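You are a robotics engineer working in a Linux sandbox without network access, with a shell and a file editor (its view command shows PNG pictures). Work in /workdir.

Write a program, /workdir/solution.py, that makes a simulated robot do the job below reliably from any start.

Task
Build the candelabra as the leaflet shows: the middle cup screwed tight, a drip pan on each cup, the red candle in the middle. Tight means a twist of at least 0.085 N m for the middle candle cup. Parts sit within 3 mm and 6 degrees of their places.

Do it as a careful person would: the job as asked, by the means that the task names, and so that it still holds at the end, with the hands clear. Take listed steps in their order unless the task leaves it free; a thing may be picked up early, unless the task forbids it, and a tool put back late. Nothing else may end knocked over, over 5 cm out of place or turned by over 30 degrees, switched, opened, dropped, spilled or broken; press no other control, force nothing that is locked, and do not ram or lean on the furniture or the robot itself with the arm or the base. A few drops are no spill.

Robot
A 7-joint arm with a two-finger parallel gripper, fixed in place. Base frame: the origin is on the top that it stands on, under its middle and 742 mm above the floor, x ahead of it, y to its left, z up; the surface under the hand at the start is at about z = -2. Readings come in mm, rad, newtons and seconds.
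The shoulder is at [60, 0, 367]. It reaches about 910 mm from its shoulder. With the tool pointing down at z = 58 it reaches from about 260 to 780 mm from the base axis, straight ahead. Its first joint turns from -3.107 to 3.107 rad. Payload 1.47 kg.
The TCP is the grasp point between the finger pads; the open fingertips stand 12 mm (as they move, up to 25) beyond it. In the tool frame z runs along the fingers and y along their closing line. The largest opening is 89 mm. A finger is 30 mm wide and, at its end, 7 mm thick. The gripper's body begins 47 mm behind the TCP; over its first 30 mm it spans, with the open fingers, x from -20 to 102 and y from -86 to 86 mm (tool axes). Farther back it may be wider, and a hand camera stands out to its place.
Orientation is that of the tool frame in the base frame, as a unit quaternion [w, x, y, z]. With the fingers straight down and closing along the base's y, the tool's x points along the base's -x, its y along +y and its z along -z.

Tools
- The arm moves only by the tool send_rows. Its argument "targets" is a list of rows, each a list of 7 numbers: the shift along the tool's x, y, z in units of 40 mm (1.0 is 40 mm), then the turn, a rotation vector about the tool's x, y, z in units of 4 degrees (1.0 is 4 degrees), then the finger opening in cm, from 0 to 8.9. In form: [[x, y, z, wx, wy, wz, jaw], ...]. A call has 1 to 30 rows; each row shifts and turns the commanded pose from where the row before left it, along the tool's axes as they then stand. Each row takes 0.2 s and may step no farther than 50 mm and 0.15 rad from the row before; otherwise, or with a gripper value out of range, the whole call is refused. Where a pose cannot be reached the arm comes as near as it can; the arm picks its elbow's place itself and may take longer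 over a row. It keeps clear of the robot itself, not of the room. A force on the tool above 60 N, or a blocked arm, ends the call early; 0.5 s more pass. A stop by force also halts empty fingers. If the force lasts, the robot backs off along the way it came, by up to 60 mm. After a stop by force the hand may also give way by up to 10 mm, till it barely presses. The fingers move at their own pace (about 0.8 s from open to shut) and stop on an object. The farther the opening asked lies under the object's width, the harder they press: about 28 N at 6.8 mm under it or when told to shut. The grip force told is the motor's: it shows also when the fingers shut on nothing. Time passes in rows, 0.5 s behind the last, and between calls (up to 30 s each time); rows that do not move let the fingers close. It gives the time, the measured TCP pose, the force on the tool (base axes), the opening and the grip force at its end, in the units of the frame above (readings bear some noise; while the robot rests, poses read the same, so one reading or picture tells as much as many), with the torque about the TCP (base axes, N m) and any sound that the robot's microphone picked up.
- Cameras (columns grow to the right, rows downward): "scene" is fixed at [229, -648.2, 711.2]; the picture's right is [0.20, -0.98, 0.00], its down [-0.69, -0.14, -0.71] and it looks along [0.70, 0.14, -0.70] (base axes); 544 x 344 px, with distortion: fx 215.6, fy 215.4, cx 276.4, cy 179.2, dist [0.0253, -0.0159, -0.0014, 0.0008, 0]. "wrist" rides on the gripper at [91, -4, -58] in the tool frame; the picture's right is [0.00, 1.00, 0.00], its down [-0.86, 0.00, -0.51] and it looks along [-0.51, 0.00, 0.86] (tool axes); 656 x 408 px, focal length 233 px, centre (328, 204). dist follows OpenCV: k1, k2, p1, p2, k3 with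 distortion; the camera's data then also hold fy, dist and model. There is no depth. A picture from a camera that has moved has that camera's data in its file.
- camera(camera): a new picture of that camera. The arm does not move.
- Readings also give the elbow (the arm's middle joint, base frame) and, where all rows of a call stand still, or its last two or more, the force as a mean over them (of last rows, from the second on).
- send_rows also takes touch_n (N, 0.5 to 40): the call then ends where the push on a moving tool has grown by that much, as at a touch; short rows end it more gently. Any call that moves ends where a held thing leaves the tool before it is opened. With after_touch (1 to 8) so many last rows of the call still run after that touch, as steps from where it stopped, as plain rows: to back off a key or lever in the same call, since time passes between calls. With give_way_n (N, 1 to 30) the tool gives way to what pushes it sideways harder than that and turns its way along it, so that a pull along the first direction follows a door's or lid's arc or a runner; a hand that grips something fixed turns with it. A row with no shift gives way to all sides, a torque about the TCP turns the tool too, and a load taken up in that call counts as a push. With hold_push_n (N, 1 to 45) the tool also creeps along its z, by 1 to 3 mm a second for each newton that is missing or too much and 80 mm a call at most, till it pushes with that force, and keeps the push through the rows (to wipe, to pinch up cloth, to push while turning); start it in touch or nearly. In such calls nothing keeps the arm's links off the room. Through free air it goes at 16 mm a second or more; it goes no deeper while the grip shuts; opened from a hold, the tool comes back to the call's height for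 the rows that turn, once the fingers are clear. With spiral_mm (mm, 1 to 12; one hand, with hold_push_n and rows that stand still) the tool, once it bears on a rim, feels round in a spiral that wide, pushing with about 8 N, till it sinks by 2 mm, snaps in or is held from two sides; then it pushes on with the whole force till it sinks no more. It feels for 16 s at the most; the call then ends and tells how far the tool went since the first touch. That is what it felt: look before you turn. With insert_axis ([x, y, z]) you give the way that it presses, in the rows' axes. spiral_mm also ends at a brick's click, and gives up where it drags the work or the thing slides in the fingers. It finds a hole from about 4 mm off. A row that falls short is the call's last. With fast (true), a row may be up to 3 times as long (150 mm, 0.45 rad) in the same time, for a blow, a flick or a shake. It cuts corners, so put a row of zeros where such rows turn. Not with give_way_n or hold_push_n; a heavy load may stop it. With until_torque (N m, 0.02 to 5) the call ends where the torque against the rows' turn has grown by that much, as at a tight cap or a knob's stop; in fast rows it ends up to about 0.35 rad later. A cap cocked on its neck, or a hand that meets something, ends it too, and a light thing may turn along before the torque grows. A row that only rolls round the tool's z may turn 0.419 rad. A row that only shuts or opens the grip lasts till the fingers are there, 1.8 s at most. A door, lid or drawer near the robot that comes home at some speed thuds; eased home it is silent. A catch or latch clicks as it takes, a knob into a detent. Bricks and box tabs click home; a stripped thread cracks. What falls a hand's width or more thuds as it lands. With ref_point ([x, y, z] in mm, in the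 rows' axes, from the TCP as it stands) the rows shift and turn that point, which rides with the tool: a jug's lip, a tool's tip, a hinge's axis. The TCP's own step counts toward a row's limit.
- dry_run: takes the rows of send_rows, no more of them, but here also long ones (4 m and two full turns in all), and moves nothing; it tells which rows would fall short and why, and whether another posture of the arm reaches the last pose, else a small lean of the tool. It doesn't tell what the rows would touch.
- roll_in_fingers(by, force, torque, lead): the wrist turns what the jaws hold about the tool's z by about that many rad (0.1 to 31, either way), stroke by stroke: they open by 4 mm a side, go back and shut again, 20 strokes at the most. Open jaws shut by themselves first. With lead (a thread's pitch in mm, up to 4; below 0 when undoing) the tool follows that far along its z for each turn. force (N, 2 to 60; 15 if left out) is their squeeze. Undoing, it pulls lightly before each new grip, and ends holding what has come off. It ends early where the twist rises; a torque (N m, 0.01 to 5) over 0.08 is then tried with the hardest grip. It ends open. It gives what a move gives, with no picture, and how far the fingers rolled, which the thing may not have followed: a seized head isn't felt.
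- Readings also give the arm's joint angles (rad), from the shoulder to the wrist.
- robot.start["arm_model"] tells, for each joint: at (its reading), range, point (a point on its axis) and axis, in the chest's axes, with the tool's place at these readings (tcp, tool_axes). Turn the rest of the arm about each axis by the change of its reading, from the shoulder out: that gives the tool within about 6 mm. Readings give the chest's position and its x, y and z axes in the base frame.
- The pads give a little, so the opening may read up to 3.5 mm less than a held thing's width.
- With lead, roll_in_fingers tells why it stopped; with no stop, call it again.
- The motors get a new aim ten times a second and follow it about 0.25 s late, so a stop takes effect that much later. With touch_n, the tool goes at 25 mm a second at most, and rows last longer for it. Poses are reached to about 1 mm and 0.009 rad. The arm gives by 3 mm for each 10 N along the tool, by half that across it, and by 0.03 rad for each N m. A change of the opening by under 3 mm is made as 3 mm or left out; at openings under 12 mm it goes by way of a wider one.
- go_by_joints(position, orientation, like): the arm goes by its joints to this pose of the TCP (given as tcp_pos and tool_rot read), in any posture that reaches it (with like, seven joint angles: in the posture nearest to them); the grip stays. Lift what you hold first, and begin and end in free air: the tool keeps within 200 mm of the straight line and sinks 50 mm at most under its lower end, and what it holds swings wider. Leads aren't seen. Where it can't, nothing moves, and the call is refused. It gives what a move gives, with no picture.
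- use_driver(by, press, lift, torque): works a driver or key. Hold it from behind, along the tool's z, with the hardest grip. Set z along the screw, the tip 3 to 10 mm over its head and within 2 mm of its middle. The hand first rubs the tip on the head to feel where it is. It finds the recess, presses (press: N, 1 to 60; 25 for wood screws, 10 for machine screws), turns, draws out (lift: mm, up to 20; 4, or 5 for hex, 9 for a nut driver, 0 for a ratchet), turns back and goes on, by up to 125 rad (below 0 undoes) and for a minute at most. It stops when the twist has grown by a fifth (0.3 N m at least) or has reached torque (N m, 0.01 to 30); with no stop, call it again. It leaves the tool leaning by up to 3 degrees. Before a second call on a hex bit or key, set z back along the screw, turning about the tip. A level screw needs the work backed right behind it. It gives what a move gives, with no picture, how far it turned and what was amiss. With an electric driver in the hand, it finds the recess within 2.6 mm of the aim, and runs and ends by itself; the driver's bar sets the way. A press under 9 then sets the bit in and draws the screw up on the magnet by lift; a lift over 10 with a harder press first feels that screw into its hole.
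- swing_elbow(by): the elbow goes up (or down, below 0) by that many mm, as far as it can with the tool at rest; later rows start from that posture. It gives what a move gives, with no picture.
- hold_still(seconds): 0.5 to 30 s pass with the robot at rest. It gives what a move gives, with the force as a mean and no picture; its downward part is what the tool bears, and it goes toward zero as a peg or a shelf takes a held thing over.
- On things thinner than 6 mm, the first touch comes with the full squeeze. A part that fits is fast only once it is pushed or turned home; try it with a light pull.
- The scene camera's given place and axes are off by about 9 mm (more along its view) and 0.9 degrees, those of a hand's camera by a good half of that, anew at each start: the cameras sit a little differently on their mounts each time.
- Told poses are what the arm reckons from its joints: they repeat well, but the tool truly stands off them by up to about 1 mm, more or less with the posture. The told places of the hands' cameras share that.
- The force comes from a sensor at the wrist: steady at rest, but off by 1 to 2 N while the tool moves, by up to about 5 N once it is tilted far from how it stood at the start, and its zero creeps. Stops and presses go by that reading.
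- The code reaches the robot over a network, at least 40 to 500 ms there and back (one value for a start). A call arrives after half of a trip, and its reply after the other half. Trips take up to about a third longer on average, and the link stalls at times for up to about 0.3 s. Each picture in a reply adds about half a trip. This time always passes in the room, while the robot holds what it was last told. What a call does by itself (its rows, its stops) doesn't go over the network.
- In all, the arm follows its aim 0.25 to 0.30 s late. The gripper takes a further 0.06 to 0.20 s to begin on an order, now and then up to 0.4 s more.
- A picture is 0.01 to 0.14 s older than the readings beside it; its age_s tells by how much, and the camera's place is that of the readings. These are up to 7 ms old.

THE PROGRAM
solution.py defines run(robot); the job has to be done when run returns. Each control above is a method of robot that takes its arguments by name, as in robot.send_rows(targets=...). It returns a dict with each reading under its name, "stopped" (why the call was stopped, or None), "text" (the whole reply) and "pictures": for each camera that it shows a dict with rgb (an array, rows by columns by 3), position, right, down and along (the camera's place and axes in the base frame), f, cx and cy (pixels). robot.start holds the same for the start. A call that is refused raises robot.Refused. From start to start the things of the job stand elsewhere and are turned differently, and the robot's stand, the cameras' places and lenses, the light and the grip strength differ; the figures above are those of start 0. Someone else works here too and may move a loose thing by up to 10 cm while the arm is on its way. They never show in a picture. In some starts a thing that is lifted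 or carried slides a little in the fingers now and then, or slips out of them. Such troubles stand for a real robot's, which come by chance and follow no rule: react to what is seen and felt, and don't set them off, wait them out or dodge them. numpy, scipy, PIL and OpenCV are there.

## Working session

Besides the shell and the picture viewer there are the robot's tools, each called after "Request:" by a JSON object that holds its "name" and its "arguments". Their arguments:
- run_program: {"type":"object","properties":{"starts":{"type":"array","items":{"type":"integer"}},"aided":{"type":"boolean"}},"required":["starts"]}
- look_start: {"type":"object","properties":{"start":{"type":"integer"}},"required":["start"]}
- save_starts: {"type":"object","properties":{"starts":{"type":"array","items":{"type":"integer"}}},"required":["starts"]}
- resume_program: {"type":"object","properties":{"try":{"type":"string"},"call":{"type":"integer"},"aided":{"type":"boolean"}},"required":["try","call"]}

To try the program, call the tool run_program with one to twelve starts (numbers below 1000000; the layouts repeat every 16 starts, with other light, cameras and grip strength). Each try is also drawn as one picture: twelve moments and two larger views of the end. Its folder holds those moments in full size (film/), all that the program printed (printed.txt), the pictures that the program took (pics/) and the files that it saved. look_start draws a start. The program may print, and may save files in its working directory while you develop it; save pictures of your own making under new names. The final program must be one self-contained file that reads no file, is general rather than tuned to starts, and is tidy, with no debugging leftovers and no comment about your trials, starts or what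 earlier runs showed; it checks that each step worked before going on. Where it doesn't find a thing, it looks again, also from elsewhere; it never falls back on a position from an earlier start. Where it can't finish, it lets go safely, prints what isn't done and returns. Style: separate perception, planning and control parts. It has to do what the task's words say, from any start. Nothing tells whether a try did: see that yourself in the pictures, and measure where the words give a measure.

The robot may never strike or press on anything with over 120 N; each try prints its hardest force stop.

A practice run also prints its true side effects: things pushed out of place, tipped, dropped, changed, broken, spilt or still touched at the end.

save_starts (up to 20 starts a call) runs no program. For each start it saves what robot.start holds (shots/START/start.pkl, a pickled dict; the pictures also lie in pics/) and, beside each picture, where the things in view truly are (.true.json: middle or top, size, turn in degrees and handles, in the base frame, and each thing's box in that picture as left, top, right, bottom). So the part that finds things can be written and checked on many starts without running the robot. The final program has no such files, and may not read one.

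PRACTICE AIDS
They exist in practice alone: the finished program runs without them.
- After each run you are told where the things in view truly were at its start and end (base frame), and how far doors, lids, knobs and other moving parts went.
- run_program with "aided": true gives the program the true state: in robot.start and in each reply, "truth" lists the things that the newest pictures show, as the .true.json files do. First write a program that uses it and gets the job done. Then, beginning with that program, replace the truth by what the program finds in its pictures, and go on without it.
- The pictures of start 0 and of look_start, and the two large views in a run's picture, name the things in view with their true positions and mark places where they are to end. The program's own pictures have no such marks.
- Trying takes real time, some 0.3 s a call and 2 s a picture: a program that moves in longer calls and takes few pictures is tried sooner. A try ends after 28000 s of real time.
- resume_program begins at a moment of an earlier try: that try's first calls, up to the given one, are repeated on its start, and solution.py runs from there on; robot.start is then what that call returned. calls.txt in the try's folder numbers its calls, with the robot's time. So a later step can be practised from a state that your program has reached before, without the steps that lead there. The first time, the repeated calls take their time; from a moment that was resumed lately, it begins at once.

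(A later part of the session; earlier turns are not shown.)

View /workdir/dev/a.png

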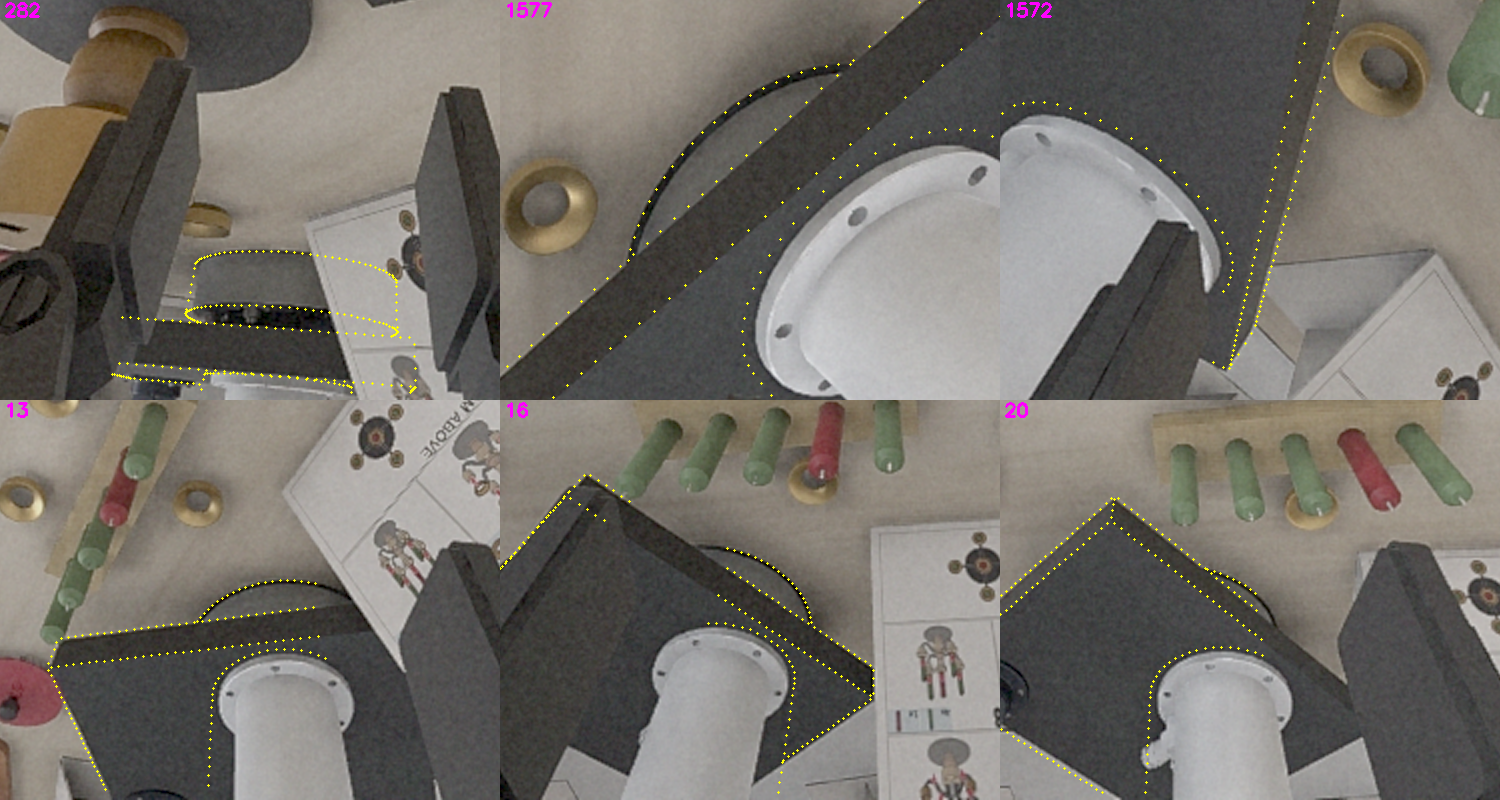

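```bash
cd /workdir && wc -l src/*.py && cat src/22_parts.py
```

```text
     8 src/00_doc.py
   122 src/10_geometry.py
   290 src/20_solids.py
   130 src/22_parts.py
    30 src/24_leaflet.py
   206 src/30_view.py
   100 src/32_calibration.py
   313 src/34_search.py
   189 src/36_scene.py
    65 src/38_hold.py
   113 src/40_kinematics.py
   153 src/42_space.py
   308 src/44_grasps.py
   171 src/50_manipulator.py
   161 src/52_observer.py
   217 src/54_handler.py
   104 src/56_builder.py
  2680 total
DARK, WARM, GREEN, RED, PLAIN = range(5)


def square(half):
    return [(-half, -half), (half, -half), (half, half), (-half, half)]


def pitches(*degrees):
    return [turn(rad(angle) * Y) for angle in degrees]


def spins(count):
    return turn(np.outer(np.arange(count) * 2 * np.pi / count, Z))


def round_grips(point, width, cost=0.0, folds=ROUND):
    """The grips round an upright cylinder that the part's symmetry does not repeat."""
    return [Grip(shift(point) @ spin, width, cost, "yz") for spin in spins(ROUND)[:ROUND // folds]]


def end_grips(height, radius):
    """The grips on both ends of a round part that lies on its side."""
    place = shift([radius, 0, height / 2]) @ axes_frame(Z, X)
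    return [Grip(place @ spin, height, 1.0) for spin in spins(2)]


def bar_grips(x, z, slope, cost):
    """The grips on an arm's square bar where it has this slope: by its flat sides, or across them."""
    place = shift([x, 0, z]) @ turn(rad(90 - slope) * Y)
    return [*[Grip(place @ spin, BAR_WIDTH, cost) for spin in spins(4)[::2]],
            *[Grip(place @ spin, BAR_WIDTH - 0.6, cost + 1.5, "xy") for spin in spins(4)[1::2]]]


# The kit's measures are given for a foot 120 wide; the kit's scale is measured at run time.
FOOT_RIM, FOOT_TOP, STEM_TOP, STUD_TOP = 7.8, 15.0, 118.0, 133.3
FOOT = Shape("foot", [
    Lathe([(0, 0), (59.6, 0), (59.6, FOOT_RIM - 1.2), (58.4, FOOT_RIM), (17, FOOT_TOP), (0, FOOT_TOP)], DARK),
    box((-3.9, -3.9, 3), (3.9, 3.9, STEM_TOP), PLAIN),
    Lathe([(0, STEM_TOP - 1), (3, STEM_TOP - 1), (3, STUD_TOP - 1.6), (1.6, STUD_TOP), (0, STUD_TOP)], PLAIN)],
    folds=4)

COLUMN = Shape("column", [Lathe(
    [(5.7, 1.5), (7.2, 0), (16.3, 0), (16.3, 4.9), (14.1, 7.9), (17.15, 15.7), (17.15, 25.9), (14.1, 33.7),
     (16.3, 36.7), (16.3, 41.6), (7.2, 41.6), (5.7, 40.1)], WARM)],
    rests=pitches(0, 90), grips=round_grips(22 * Z, 34.3) + end_grips(41.6, 8))

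HUB_TOP, SOCKET_RADIUS, SOCKET_DEPTH = 27.75, 16.95, 26.5
SOCKETS = spins(4) @ shift([SOCKET_RADIUS, 0, HUB_TOP])
HUB = Shape("hub", [Lathe([(0, 0), (26, 0), (26, HUB_TOP), (0, HUB_TOP)], WARM)],
            [Mark(square(4.0), PLAIN, place) for place in (shift(HUB_TOP * Z), *SOCKETS)],
            rests=pitches(0, 90, 180), tilts=pitches(108), grips=round_grips(19 * Z, 52, folds=4), folds=4)

ARM_REACH, ARM_CUP_TOP, CUP_DEPTH, BAR_WIDTH = 73.0, 59.4, 18.8, 7.4
CUP_WALL = np.array([(13.9, -19.3), (13.9, -1.2), (13.38, 0), (11.6, 0), (10.55, -3.4),
                     (10.55, -CUP_DEPTH), (0, -CUP_DEPTH)])
ARM = Shape("arm", [
    Lathe([(0, 36), (11.6, 36), *CUP_WALL + [0, ARM_CUP_TOP]], WARM, shift(ARM_REACH * X)),
    Prism([(18.2, 26.5), (26.3, 20.9), (35.1, 9.0), (50.1, 3.6), (65.0, 9.5), (74.6, 22.8), (76.4, 36.4),
           (69.7, 37.3), (68.1, 25.3), (60.7, 15.1), (50.0, 10.9), (39.3, 14.8), (31.0, 25.8), (20.2, 33.3),
           (-3.8, 33.3), (-3.8, 1), (-2.8, 0), (2.8, 0), (3.8, 1), (3.8, 26.5)], BAR_WIDTH, DARK)],
    rests=pitches(52, 20) + [turn(rad(-7.5) * Y) @ turn(side * np.pi / 2 * X) for side in (-1, 1)],
    grips=[*bar_grips(14, 29.9, 0, 0), *bar_grips(33, 17.6, -53, 0.2), *bar_grips(45, 9.1, -20, 0.4),
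           *bar_grips(67, 18.2, 54, 1.5), *bar_grips(0, 17, 90, 1.5), *round_grips((ARM_REACH, 0, 50), 27.8, 1.2, 1)],
    folds=1)
BAR_OVER_HUB = 7.8

COLLAR = Shape("collar", [Lathe(
    [(5.65, 0), (21.2, 0), (21.2, 8.6), (17.35, 8.6), (13.6, 14.9), (13.05, 28.95), (5.65, 28.95)], WARM)],
    rests=pitches(0, 110, 180), tilts=pitches(35), grips=round_grips(8 * Z, 42.4) + round_grips(10.5 * Z, 42.4, 2.5))

THREAD_PITCH, TIGHT = 1.0, 0.085
CUP = Shape("middle cup", [Lathe(
    [(0, 11), (3.4, 11), (3.4, 0), (11.8, 0), (11.8, 12.3), *CUP_WALL + [0, 35.4]], WARM)],
    rests=pitches(0, 86, 180), tilts=pitches(115), grips=round_grips(26 * Z, 27.8) + end_grips(35.4, 4))

PAN_RECESS = 4.4
PAN = Shape("drip pan", [Lathe(
    [(14.5, 0), (17.3, 0), (22.65, 5.2), (22.65, 14.2), (11.75, 7.0), (11.75, PAN_RECESS), (14.5, PAN_RECESS)], WARM)],
    rests=pitches(0, 90, 180), tilts=pitches(30, 102),
    grips=round_grips(10 * Z, 45.3) + round_grips(6 * Z, 45.3, 2.5) + round_grips(4.5 * Z, 45.3, 4))

GREEN_CANDLE, RED_CANDLE = CANDLES = [
    Shape(name, [Lathe([(0, 0), (10.1, 0), (10.1, 100.6), (5.8, 106.4), (0, 106.4)], colour)],
          rests=pitches(0, 90), grips=round_grips(80 * Z, 20.2) + round_grips(58 * Z, 20.2, 0.1))
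    for name, colour in (("green candle", GREEN), ("red candle", RED))]

BLOCK_HOLES = np.outer(44.4 * np.arange(-2, 3), X) + 4.4 * Z
BLOCK = Shape("candle block", [box((-112, -24, 0), (112, 24, 27), PLAIN)], folds=2)
SLEEVE = Shape("block round a candle", [Lathe([(0, 0), (22, 0), (22, 27), (0, 27)])])

RACK_HOLES = np.array([(0, 50.1 * place, 36.6) for place in (-1.5, -0.5, 0.5, 1.5)])
RACK = Shape("rack", [Prism(
    [(-29, 0), (91, 0), (91, 7.4), (55.7, 7.4), (55.7, 13.1), (42.5, 13.1), (42.5, 7.4), (11.5, 7.4),
     (11.5, 36.6), (-11.5, 36.6), (-11.5, 7.4), (-29, 7.4)], 192.5, PLAIN)],
    [Mark(4.8 * heading(np.arange(8) * np.pi / 4)[:, :2], PLAIN, shift(hole)) for hole in RACK_HOLES], folds=1)

LEAFLET_WIDTH, LEAFLET_TOP, LEAFLET_LEAN = 400.0, 262.0, 0.532
LEAFLET = Shape("leaflet", [Prism([(0, 0), (-139, LEAFLET_TOP), (-147, LEAFLET_TOP), (-190, 0)], LEAFLET_WIDTH)])

STAND = Body(Shape("robot's stand", [
    box((-140, -125, 0), (140, 217, 102)),
    box((-132, 148, 0), (-78, 202, 800)),
    Lathe([(0, 0), (70, 0), (70, 280), (100, 300), (100, 430), (0, 430)], None, shift(60 * X))]))

WIDE_OPEN = 88.8
FINGER = Shape("finger", [
    box((-15.45, 2.4, -41), (15.45, 7.3, -1.65), DARK),
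    box((-14.65, 0.1, -40), (14.65, 2.9, -1.05), DARK),
    box((-7.8, 6, -41), (7.8, 14, -11), DARK),
    Prism([(4, -75), (50, -75), (16, -36), (-0.8, -36), (-0.8, -43)], 33, None, turn(np.pi / 2 * Z))])


def finger_reach(opening):
    """How far the fingertips stand beyond the TCP."""
    return np.sqrt(55.0 ** 2 - (opening / 2 - 9) ** 2) - 30.0


def pad_contacts(part, tools, width):
    """For each pose of the tool: the middle (tool frame) and radius of the patch in which the pads meet the part."""
    depths = finger_reach(width) - np.linspace(1.5, 36, 13)
    pads = grid(np.linspace(-14, 14, 11), [0.7 - width / 2, width / 2 - 0.7], depths)
    touching = (part.distance(apply_each(tools, pads)) < 0) + 1e-6 * (norm(pads[:, ::2], axis=1) < 3)
    weights = touching / touching.sum(1, keepdims=True)
    middles = weights @ (pads * [1, 0, 1])
    return middles, np.sqrt(abs(weights @ dot(pads[:, ::2], pads[:, ::2]) - dot(middles, middles)))


def fingers_at(tool, opening):
    place = shift([0, opening / 2, finger_reach(opening)])
    return compound("fingers", [Body(FINGER, tool @ turn(side * Z) @ place) for side in (0, np.pi)], tool)
```

```bash
cd /workdir && cat src/44_grasps.py src/42_space.py
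```

```text
FINGER_ROOM, SCANT_ROOM = 16.0, 7.0


class Grasps:
    """The ways in which the hand can take a part by one grip.

    poses: the tool in the part's frame, as (kinds, copies by the part's symmetry, 4, 4).
    """

    DEPTH_COSTS = {4.5: 0.9, 7: 0.45, 11: 0.15, 16: 0.0}
    SIDE_COSTS = {0: 0.0, -6: 0.25, 6: 0.25, -10.5: 0.6, 10.5: 0.6}

    def __init__(self, part, grip):
        self.grip, self.width = grip, part.scale * grip.width
        self.openings = self.width, self.width + FINGER_ROOM
        tilt, depth, side = grid(rad(np.arange(-180, 180, 10)), list(self.DEPTH_COSTS), list(self.SIDE_COSTS)).T
        place = frame(grip.place[:3, :3], part.scale * grip.place[:3, 3])
        offsets = np.outer(side, X) + np.outer(depth - finger_reach(self.width), Z)
        poses = place @ turn(np.outer(tilt, Y)) @ DOWN @ shift(offsets)
        balls = hand_balls(self.width)
        gaps = part.at(np.eye(4)).distance(apply_each(poses, balls[:, :3])) - balls[:, 3]
        fits = (gaps.min(1) > -1.2) & (gaps[:, :len(PALM_BALLS)].min(1) > 8)
        self.poses = spins(part.shape.folds) @ poses[fits, None]
        self.costs = grip.cost + np.array([self.DEPTH_COSTS[d] + self.SIDE_COSTS[s] for d, s in zip(depth, side)])[fits]
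        patches, radii = pad_contacts(part.at(np.eye(4)), poses[fits], self.width)
        held = inverse(poses[fits])
        self.costs += 0.3 * ramp(radii, 12.5, 6.5)
        self.leverage = abs(np.cross(held[:, :3, 3] - patches, held[:, :3, 2])[:, 1]) / np.maximum(radii, 1)
        self.camera_x = self.poses[:, 0, 0] @ (*CAMERA_PLACE, 1)
        self.coaxial = (abs(self.poses[:, 0, :2, 2:]) < 1e-6).all((1, 2))

    def gripped_pose(self, part, skew):
        """The pose into which fingers that come so much askew turn the part on the table as they close."""
        return turned_about(part.pose, skew * Z, part.point(self.grip.place[:3, 3]))

    def costs_for(self, goals):
        """The cup has to be held along its axis to be screwed on.

        An arm has to be held firmly, or a push on its tenon swivels it, and so that the stem does not hide it.
        """
        shape = goals.seats[0].shape if goals.seats else None
        if shape is CUP:
            return np.where(self.coaxial, self.costs, np.inf)
        if shape is ARM:
            costs = self.costs + 4 * ramp(self.leverage, 2.5, 4.5) + 2 * ramp(self.camera_x, 15, 0)
            return np.where(self.camera_x > 0, costs, np.inf)
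        return self.costs


class Manner:
    """How the fingers come to a part: with so much room, lengthwise or by the way by which they take it out."""

    def __init__(self, way, room, lengthwise):
        self.way, self.room, self.lengthwise = way, room, lengthwise


class Pick:
    """How to take a part: its pose once gripped, the tool's pose in its frame, the manner, and where it can then go."""

    def __init__(self, pose, grasp, grip, manner, goals, cost):
        self.pose, self.grasp, self.grip, self.manner, self.goals, self.cost = pose, grasp, grip, manner, goals, cost


class Goals:
    """Poses at any of which a part may be put, coming down from so high above them."""

    def __init__(self, poses, height, costs=0.0, seats=None):
        self.poses, self.height, self.seats = np.asarray(poses), height, seats
        self.costs = np.broadcast_to(costs, len(poses))


class Planner:
    """Chooses grasps, places and viewpoints that the arm can reach without touching anything."""

    HOVER, SEATING_WEIGHT = 55.0, 3.0

    def __init__(self, kinematics, scene):
        self.kinematics, self.scene = kinematics, scene
        self.known_grasps, self.shunned = {}, []
        self.random = np.random.default_rng(0)

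    def space(self, without=()):
        return Space(self.kinematics, self.scene.table, self.scene.obstacles(without), self.shunned)

    def grasps(self, shape):
        if shape not in self.known_grasps:
            self.known_grasps[shape] = [Grasps(Body(shape, scale=self.scene.foot.scale), grip) for grip in shape.grips]
        return self.known_grasps[shape]

    def squared_up(self, part):
        """A round part with its y axis level and, if it stands upright, its x axis pointing away from the robot."""
        if part.shape.folds != ROUND:
            return part
        across = np.cross(Z, part.axis if abs(part.axis[2]) < 0.97 else part.position - self.kinematics.shoulder)
        return part.at(axes_frame(across, part.axis, part.position))

    def seat_goals(self, seats):
        height = self.scene.foot.scale * seats[0].gates[0] + self.HOVER
        return Goals([self.scene.seat_pose(seat) for seat in seats], height, seats=seats)

    def way_out(self, part, direction, space):
        """The shortest move in this direction that frees the part; None if it would hit a thing or graze the work."""
        lengths = np.arange(0, 181, 5)
        moves = np.outer(lengths, direction)
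        gaps = space.tool_gaps(shift(moves), body_balls(part))
        from_work = part.distance(self.scene.work.surface - moves[:, None]).min(1)
        passable = np.logical_and.accumulate((gaps > min(gaps[0], 1) - 2.5) & (from_work > min(from_work[0], 8) - 2))
        free = passable & (gaps > 10) & (lengths > self.HOVER)
        return moves[free.argmax()] if free.any() else None

    def brushes(self, part, tools, width, manner):
        """Whether the open fingers would brush the part on their way to or from these poses."""
        alone, way = Space(self.kinematics, -np.inf, [part]), open_way(tools, unit(manner.way), manner.lengthwise)
        lengths = [0] * (manner.room > FINGER_ROOM) + [8, 20, 35]
        gaps = [alone.tool_gaps(shift(length * way) @ tools, hand_balls(width + manner.room)) for length in lengths]
        return np.min(gaps, 0) < 0.2 * min(manner.room, FINGER_ROOM)

    def way_off(self, part, tool, width, height):
        """The move by which the opened fingers leave a part."""
        return open_way(tool, height * Z, self.brushes(part, tool[None], width, Manner(Z, FINGER_ROOM, False))[0])

    def taking_costs(self, part, tools, width, manner, space):
        costs = space.shaft_costs(tools, manner.way, (width, width + manner.room), manner.lengthwise)
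        free = np.isfinite(costs)
        costs[free] += np.where(self.brushes(part, tools[free], width, manner), np.inf, 2 * (manner.room < FINGER_ROOM))
        return costs

    def putting_costs(self, poses, goals, openings, space):
        """For each kind of grasp, the cost of the best among a few of its most promising goals."""
        tools = (goals.poses[:, None] @ poses[:, None]).reshape(len(poses), -1, 4, 4)
        extra = np.repeat(goals.costs, poses.shape[1])
        camera_outward = dot(heading(self.kinematics.azimuth(tools[..., :3, 3])), tools[..., :3, 0])
        promise = space.rough_costs(tools, openings[0]) + extra + (camera_outward < -0.6)
        chosen = np.argsort(promise + self.random.uniform(0, 1, promise.shape), axis=1)[:, :max(8, 160 // len(poses))]
        tools = tools[np.arange(len(poses))[:, None], chosen]
        return (space.shaft_costs(tools, goals.height * Z, openings) + extra[chosen]).min(1)

    def batches(self, part, goals, space, skew=0.0):
        """The kinds of grasp that may do, in batches, each with a lower bound on its cost; the most promising first."""
        batches = []
        for grasps in self.grasps(part.shape):
            taking = space.rough_costs(grasps.gripped_pose(part, skew) @ grasps.poses, grasps.width)
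            bounds = grasps.costs_for(goals) + taking.min(1)
            kinds = np.flatnonzero(np.isfinite(bounds))
            copies = grasps.poses[kinds, ::max(part.shape.folds // (8 if goals.seats else 2), 1)]
            putting = space.rough_costs(goals.poses[:, None, None] @ copies, grasps.width)
            bounds[kinds] += (putting.min(2) + goals.costs[:, None]).min(0)
            kinds = kinds[np.argsort(bounds[kinds])][:np.isfinite(bounds[kinds]).sum()]
            size = 240 // max(part.shape.folds, 8)
            batches += [(bounds[kinds[first]], grasps, kinds[first:first + size])
                        for first in range(0, len(kinds), size)]
        return sorted(batches, key=lambda batch: batch[0])

    def best_pick(self, part, goals, manner, batches, space, skew):
        """Goes through the batches until none that is left can do much better than the best so far."""
        best, patience = None, 8
        for bound, grasps, kinds in batches:
            patience -= best is not None
            if best and (best.cost < bound + 0.5 or not patience):
                break
            pose = grasps.gripped_pose(part, skew)
            taking = self.taking_costs(part, pose @ grasps.poses[kinds], grasps.width, manner, space)
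            costs = grasps.costs_for(goals)[kinds] + taking.min(1)
            free = costs < (best.cost if best else np.inf)
            if free.any():
                costs[free] += self.putting_costs(grasps.poses[kinds[free]], goals, grasps.openings, space)
            if costs.min() < (best.cost if best else np.inf):
                kind = costs.argmin()
                grasp = grasps.poses[kinds[kind], taking[kind].argmin()]
                best = Pick(pose, grasp, grasps.grip, manner, goals, costs[kind])
        return best

    def manners(self, part, space, skew):
        """The manners in which the part might be taken, the plainest first."""
        slants = unit(heading(self.kinematics.azimuth(part.middle) + rad([180, 120, 240, 60, 300])) + 0.8 * Z)
        rooms = (FINGER_ROOM + 24, FINGER_ROOM + 12) if skew else (FINGER_ROOM, SCANT_ROOM)
        for direction in [Z, *slants]:
            if (way := self.way_out(part, direction, space)) is not None:
                for room, lengthwise in itertools.product(rooms, (False, True)):
                    yield Manner(way, room, lengthwise)

    def pick(self, part, goals, skew=0.0):
        """A good way to take the part so that it can be put at one of the goals; None if there is none."""
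        space = self.space([part])
        batches = self.batches(part, goals, space, skew)[:60]
        manners = itertools.islice(self.manners(part, space, skew), 2 if goals.seats else 8)
        picks = (self.best_pick(part, goals, manner, batches, space, skew) for manner in manners)
        return next(filter(None, picks), None)

    def room_beside_arms(self, part):
        """How far the mounted arms will be from the part and from the hand, which leans back to reach a far one."""
        lean = 170 * ramp(self.kinematics.radius(part.middle), 720, 850) * heading(self.kinematics.azimuth(part.middle))
        return self.scene.distance_from_arms(np.linspace(part.middle, part.middle - lean, 8)).min()

    def under_arms(self, shape):
        """The loose parts that mounted parts of this shape would keep the hand from, but for the first to go in."""
        first, needed = min(self.scene.lying(shape), key=self.room_beside_arms), {ARM: 48, PAN: 36}.get(shape, 0)
        return [part for part in self.scene.loose
                if needed and part is not first and self.room_beside_arms(part) < needed]

    def free_spots(self, part):
        """A few open places on the table, and how poor each is."""
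        scene, across = self.scene, np.arange(-450, 451, 15)
        spots = scene.foot.position + grid(across, across, [0])
        spots = spots[np.all([scene.on_table(spots + 0.5 * part.radius * step) for step in (X, Y, -X, -Y)], 0)]
        room = np.min([body.distance(spots + height * Z) for body in scene.obstacles([part]) for height in (12, 70)], 0)
        from_arms = scene.distance_from_arms(spots)
        costs = (2 * ramp(room - 0.8 * part.radius, 70, 0) ** 2 + abs(self.kinematics.radius(spots) - 480) / 200
                 + ramp(from_arms, 110, 30) + 3 * (from_arms < 55) + norm(spots - part.middle, axis=1) / 1000)
        costs[room < 0.5 * part.radius + 10] = np.inf
        for _ in range(6):
            if np.isfinite(costs).any():
                spot = spots[costs.argmin()]
                yield spot, costs.min() / 2
                costs[norm(spots - spot, axis=1) < 60] = np.inf

    def onward_costs(self, part, poses):
        """What it would cost to take the part to its seat from each of these poses, which are all of one rest."""
        seats = self.scene.open_seats()
        best = self.random.uniform(9.5, 10.5, len(poses)) + 2.5 * angle_between(poses[0, :3, 2], Z)
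        if not seats or seats[0].shape is not part.shape:
            return 0 * best
        goals, space = self.seat_goals(seats), self.space([part])
        nearby = part.at(frame(poses[0, :3, :3], [450, 0, poses[0, 2, 3]]))
        for _, grasps, kinds in self.batches(nearby, goals, space)[:6]:
            tools = grasps.poses[kinds]
            seating = grasps.costs_for(goals)[kinds] + self.putting_costs(tools, goals, grasps.openings, space)
            promise = seating[:, None] + space.rough_costs(nearby.pose @ tools, grasps.width)
            for kind, fold in zip(*np.unravel_index(np.argsort(promise, axis=None)[:16:5], promise.shape)):
                if (better := promise[kind, fold] < best).any():
                    taking = space.shaft_costs(poses[better] @ tools[kind, fold], self.HOVER * Z, grasps.openings)
                    best[better] = np.minimum(best[better], seating[kind] + taking)
        return best

    def rest_goals(self, part, rest, rank):
        """The poses in which the part can be left on the table in this rest."""
        lifted = shift(-np.r_[part.at(rest).middle[:2], part.at(rest).surface[:, 2].min()]) @ rest
        turns = spins(1 if part.shape.folds == ROUND and abs(rest[2, 2]) > 0.99 else 12)
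        entries = [(shift(spot) @ turn(self.kinematics.azimuth(spot) * Z) @ spin @ lifted, poorness)
                   for spot, poorness in self.free_spots(part) for spin in turns]
        poses, costs = np.array([pose for pose, _ in entries]), np.array([poorness for _, poorness in entries])
        things = Space(self.kinematics, -np.inf, self.scene.obstacles([part]))
        free = things.tool_gaps(poses, body_balls(part.at(np.eye(4)))) > 12
        if not free.any():
            return None
        onward = self.SEATING_WEIGHT * self.onward_costs(part, poses[free])
        return Goals(poses[free], self.HOVER, 2 * rank + costs[free] + onward)

    def pick_to_put_down(self, part):
        """The best way to move the part to an open, handy place; an arm may be taken askew if need be."""
        places = [goals for rank, rest in enumerate(part.shape.stances) if (goals := self.rest_goals(part, rest, rank))]
        for skew in rad([0, 15, -15, 30, -30, 45, -45] if part.shape is ARM else [0]):
            if picks := [pick for goals in places if (pick := self.pick(part, goals, skew))]:
                return min(picks, key=lambda pick: pick.cost)
        return None

    def choose_pick(self, part, seats, urgency):
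        """Straight to a seat, unless that is awkward and the part can first be set down handier."""
        direct = self.pick(part, self.seat_goals(seats)) if seats else None
        if direct and direct.cost < 3.5 + urgency:
            return direct
        aside = self.pick_to_put_down(part)
        return aside if not direct or aside and aside.cost + urgency < self.SEATING_WEIGHT * direct.cost else direct

    def placing(self, hold, goals, joints):
        """The cost of the best goal for the held part, its index, and which of its symmetric turns to give the part."""
        held, width = hold.part, hold.width
        turns = spins(held.shape.folds)
        tools = (goals.poses[:, None] @ turns @ inverse(held.pose)).reshape(-1, 4, 4)
        costs = self.space().shaft_costs(tools, goals.height * Z, (width, width + FINGER_ROOM))
        costs += np.repeat(goals.costs, len(turns))
        costs += 0.05 * abs(self.kinematics.first_guess(tools)[:, 6] - joints[6])
        goal, spin = divmod(costs.argmin(), len(turns))
        return costs.min(), goal, turns[spin]

    def resting_place(self, hold, tool, joints):
        """A pose on the table for the held part: in one of its rests if possible, else as the hand holds it."""
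        as_held = [frame((pose @ hold.part.pose)[:3, :3]) for pose in (DOWN, tool)]
        stances, least, best = hold.part.shape.stances, np.inf, None
        for rank, rest in enumerate([*stances, *as_held]):
            if (best is None or rank < len(stances)) and (goals := self.rest_goals(hold.body(tool), rest, rank)):
                cost, goal, spin = self.placing(hold, goals, joints)
                if cost < least:
                    least, best = cost, goals.poses[goal] @ spin
        return best

    def viewpoints(self, point, mount, balls, joints, eyes, nearest):
        """Postures from which the camera sees the point from another side than from these eyes, the best first."""
        side, lean, roll, distance = grid(rad([0, 90, 180, 270]), rad([0, 20, 45]), rad(np.arange(0, 360, 30)),
                                          nearest * np.array([1, 1.3, 1.7])).T
        distinct = (side == 0) | (lean == rad(20))
        tools = leaning(self.kinematics.azimuth(point) + side, lean, roll)[distinct]
        along = (tools @ mount)[:, :3, 2]
        places = point - distance[distinct, None] * along
        tools[:, :3, 3] = places - (tools @ mount)[:, :3, 3]
        costs = (2 * distance / nearest + 0.3 * lean)[distinct] + ramp(-along[:, 2], 0.88, 1)
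        for eye in eyes:
            costs += 3 * ramp(angle_between(places - point, eye - point), rad(48), 0)
        for body in self.scene.near(point):
            if body.distance(point[None])[0] > 12:
                costs += 2 * body.crossed(places, along, 0, norm(places - point, axis=1), -6)
        space = self.space()
        free = space.tool_gaps(tools, balls) >= Space.AMPLE
        postures, reached = self.kinematics.solve(tools[free])
        reached &= space.arm_gaps(postures) >= Space.AMPLE
        postures, costs = postures[reached], (costs + space.misgivings(tools))[free][reached]
        costs += 0.5 * self.kinematics.strain(postures) + 0.1 * abs(postures - joints).sum(1)
        return postures[np.argsort(costs)]
def packed(low, high, radius, spacing):
    """Balls (x, y, z, radius) that fill a box."""
    inner = np.add(low, radius), np.subtract(high, radius)
    centres = grid(*[np.linspace(a, b, int(np.ceil((b - a) / spacing)) + 1) for a, b in zip(*inner)])
    return np.c_[centres, np.full(len(centres), radius)]


FINGER_BALLS = np.vstack([
    packed((-15.5, 0, -1), (15.5, 7.3, 0), 0.5, 10),
    packed((-15.5, 0, -41), (15.5, 7.5, -1), 3.75, 7),
    packed((-8, 6, -41), (8, 14, -11), 4, 8),
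    *[packed((-15, 0, z - 9), (15, y, z + 9), 9, 12) for y, z in ((22, -47), (36, -58), (49, -69))]])
CAMERA_PLACE = np.array([90, -4, -58])
PALM_BALLS = np.vstack([
    packed((-27, -52, -85), (27, 52, -46), 12, 15),
    packed((-40, -54, -160), (40, 54, -80), 28, 26),
    packed((-62, -20, -123), (-22, 20, -83), 20, 20),
    packed(CAMERA_PLACE - (26, 24, 48), CAMERA_PLACE + (26, 24, 10), 14, 15),
    [(x, 0, z, 20) for x, z in ((45, -115), (62, -103))],
    [(0, 0, z, 50) for z in (-180, -210, -240, -270)]])


@cache
def hand_balls(opening):
    finger = FINGER_BALLS + [0, opening / 2, finger_reach(opening), 0]
    return np.vstack([PALM_BALLS, finger, finger * [1, -1, 1, 1]])


@cache
def outermost_balls(opening):
    """Those of the hand's balls that can be the first to meet a plane."""
    balls = hand_balls(opening)
    directions = unit(grid(np.linspace(-3, 3, 25), np.linspace(-1, 1, 9), [1]))
    return balls[np.unique((directions @ balls[:, :3].T + balls[:, 3]).argmax(1))]


def body_balls(body):
    return np.pad(body.surface[::2], ((0, 0), (0, 1)))


def lean_costs(tools):
    """Prefers a tool that points straight down; rules out one that lies flat or closes up and down."""
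    lean = np.arccos(np.clip(-tools[..., 2, 2], -1, 1))
    cant, camera_down = abs(tools[..., 2, 1]), np.maximum(-tools[..., 2, 0], 0)
    return np.where((lean < rad(85)) & (cant < 0.8), lean ** 2 + lean ** 8 / 8 + 0.3 * camera_down + 2 * cant, np.inf)


def open_way(tools, way, lengthwise=False):
    """A way by which open fingers come off a part without brushing it: the nearest to this one, or along themselves."""
    closing = tools[..., :3, 1]
    return norm(way) * unit(-tools[..., :3, 2] if lengthwise else way - dot(way, closing)[..., None] * closing)


class Space:
    """Measures how much room is left between the robot and the things round it."""

    AMPLE, LEAST = 25.0, 3.0

    def __init__(self, kinematics, table, obstacles, shunned=()):
        self.kinematics, self.table, self.obstacles, self.shunned = kinematics, table, obstacles, shunned

    def gaps(self, centres, radii):
        """For each set of balls, its distance from the nearest obstacle. The table, being well known, counts double."""
        gaps = np.minimum(2 * (centres[..., 2] - radii - self.table), self.AMPLE)
        middles = centres.mean(1)
        extents = (norm(centres[0] - middles[0], axis=1) + radii).max() + self.AMPLE
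        for body in self.obstacles:
            sets = np.flatnonzero(norm(middles - body.middle, axis=1) < extents + body.radius)
            offsets = centres[sets] - body.middle
            squares = np.einsum("npi,npi->np", offsets, offsets)
            near, ball = np.nonzero(squares < (body.radius + radii + self.AMPLE) ** 2)
            if len(near):
                index = sets[near], ball
                gaps[index] = np.minimum(gaps[index], body.distance(centres[index]) - radii[ball])
        return gaps.min(1)

    def tool_gaps(self, tools, balls):
        return self.gaps(apply_each(tools, balls[:, :3]), balls[:, 3]) if len(tools) else np.zeros(0)

    def arm_gaps(self, joints):
        return self.gaps(*self.kinematics.balls(joints)) if len(joints) else np.zeros(0)

    @classmethod
    def crowding(cls, gaps):
        return np.where(gaps < cls.LEAST, np.inf, 1.5 * ramp(gaps, 14, cls.LEAST) ** 2)

    def misgivings(self, tools):
        """A cost for poses like those at which something has gone wrong."""
        scales = np.array([0.9, 0.9, 0.9, 50])
        return sum(2.5 * np.exp(-(((tools - pose) / scales) ** 2).sum((-1, -2))) for pose in self.shunned)

    def rough_costs(self, tools, opening):
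        """A quick lower bound on the shaft costs, by the lean, the table and the arm's length alone."""
        costs = np.where(self.kinematics.within_reach(tools), lean_costs(tools), np.inf)
        free, balls = np.isfinite(costs), outermost_balls(opening)
        heights = tools[free][:, 2] @ np.c_[balls[:, :3], np.ones(len(balls))].T - balls[:, 3]
        costs[free] += self.crowding(2 * (heights.min(1) - self.table))
        return costs

    def shaft_costs(self, tools, way, openings, lengthwise=False):
        """How hard it is to work at these poses, and to come and go by this straight way."""
        gaps = np.where(np.isfinite(self.rough_costs(tools, openings[0])), self.AMPLE, 0)
        for share, is_open in ((0, True), (0, False), (0.3, True), (0.5, False), (1, True), (1, False)):
            free = gaps >= self.LEAST
            moved = shift(share * (open_way(tools[free], way, lengthwise) if is_open else way)) @ tools[free]
            gaps[free] = np.minimum(gaps[free], self.tool_gaps(moved, hand_balls(openings[is_open])))
        costs = self.crowding(gaps) + lean_costs(tools) + self.misgivings(tools)
        free = np.isfinite(costs)
        if free.any():
            near, reached = self.kinematics.solve(tools[free])
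            worst = self.posture_costs(near, reached)
            for offset in [way] + [open_way(tools[free], way, True)] * lengthwise:
                far, reached = self.kinematics.solve(shift(offset) @ tools[free], near, 8)
                worst = np.maximum(worst, self.posture_costs(far, reached & (abs(far - near).max(1) < 0.9)))
            costs[free] += worst
        return costs

    def posture_costs(self, joints, usable):
        return np.where(usable, self.kinematics.strain(joints) + self.crowding(self.arm_gaps(joints) - 6), np.inf)

    def sweep(self, start, goal, balls):
        """The room round the hand and the room round the arm along a straight way through joint space."""
        joints = self.kinematics.between(start, goal)
        return np.array([self.tool_gaps(self.kinematics.forward(joints), balls), self.arm_gaps(joints)])

    def climb(self, joints, balls, level):
        """A posture with the hand above this level, on the way to which it comes near nothing new; else None."""
        tool = self.kinematics.forward(joints[None])[0]
        lift = level - (apply(tool, balls[:, :3])[:, 2] - balls[:, 3]).min()
        if lift < 2:
            return joints
        slants = np.vstack([ORIGIN, -tool[:3, 2] * [1, 1, 0], 0.6 * heading(np.arange(6) * np.pi / 3)])
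        postures = self.kinematics.solve(shift(lift * (Z + slants)) @ tool, joints, 10)[0]
        roll = wrap(postures[:, 6] - joints[6]) + joints[6]
        postures[:, 6] = roll.clip(self.kinematics.low[6], self.kinematics.high[6])
        for posture in postures:
            gaps = self.sweep(joints, posture, balls)
            if (gaps.min(1) >= np.minimum(gaps[:, 0] - 1.5, 8)).all():
                return posture
        return None

    def route(self, start, goal, balls, floor):
        """Two postures, over the start and over the goal, between which the hand can cruise above this floor."""
        if self.sweep(goal, goal, balls).min() < 1:
            return None
        airspace = Space(self.kinematics, floor, self.obstacles)
        for level in floor + np.array([15, 40, 70, 110, 160, 220]):
            up, down = (self.climb(end, balls, level) for end in (start, goal))
            if up is not None and down is not None:
                gaps = airspace.sweep(up, down, balls)
                if (gaps.min(1) >= np.clip(gaps[:, [0, -1]].min(1) - 3, self.LEAST, 20)).all():
                    return up, down
        return None
```

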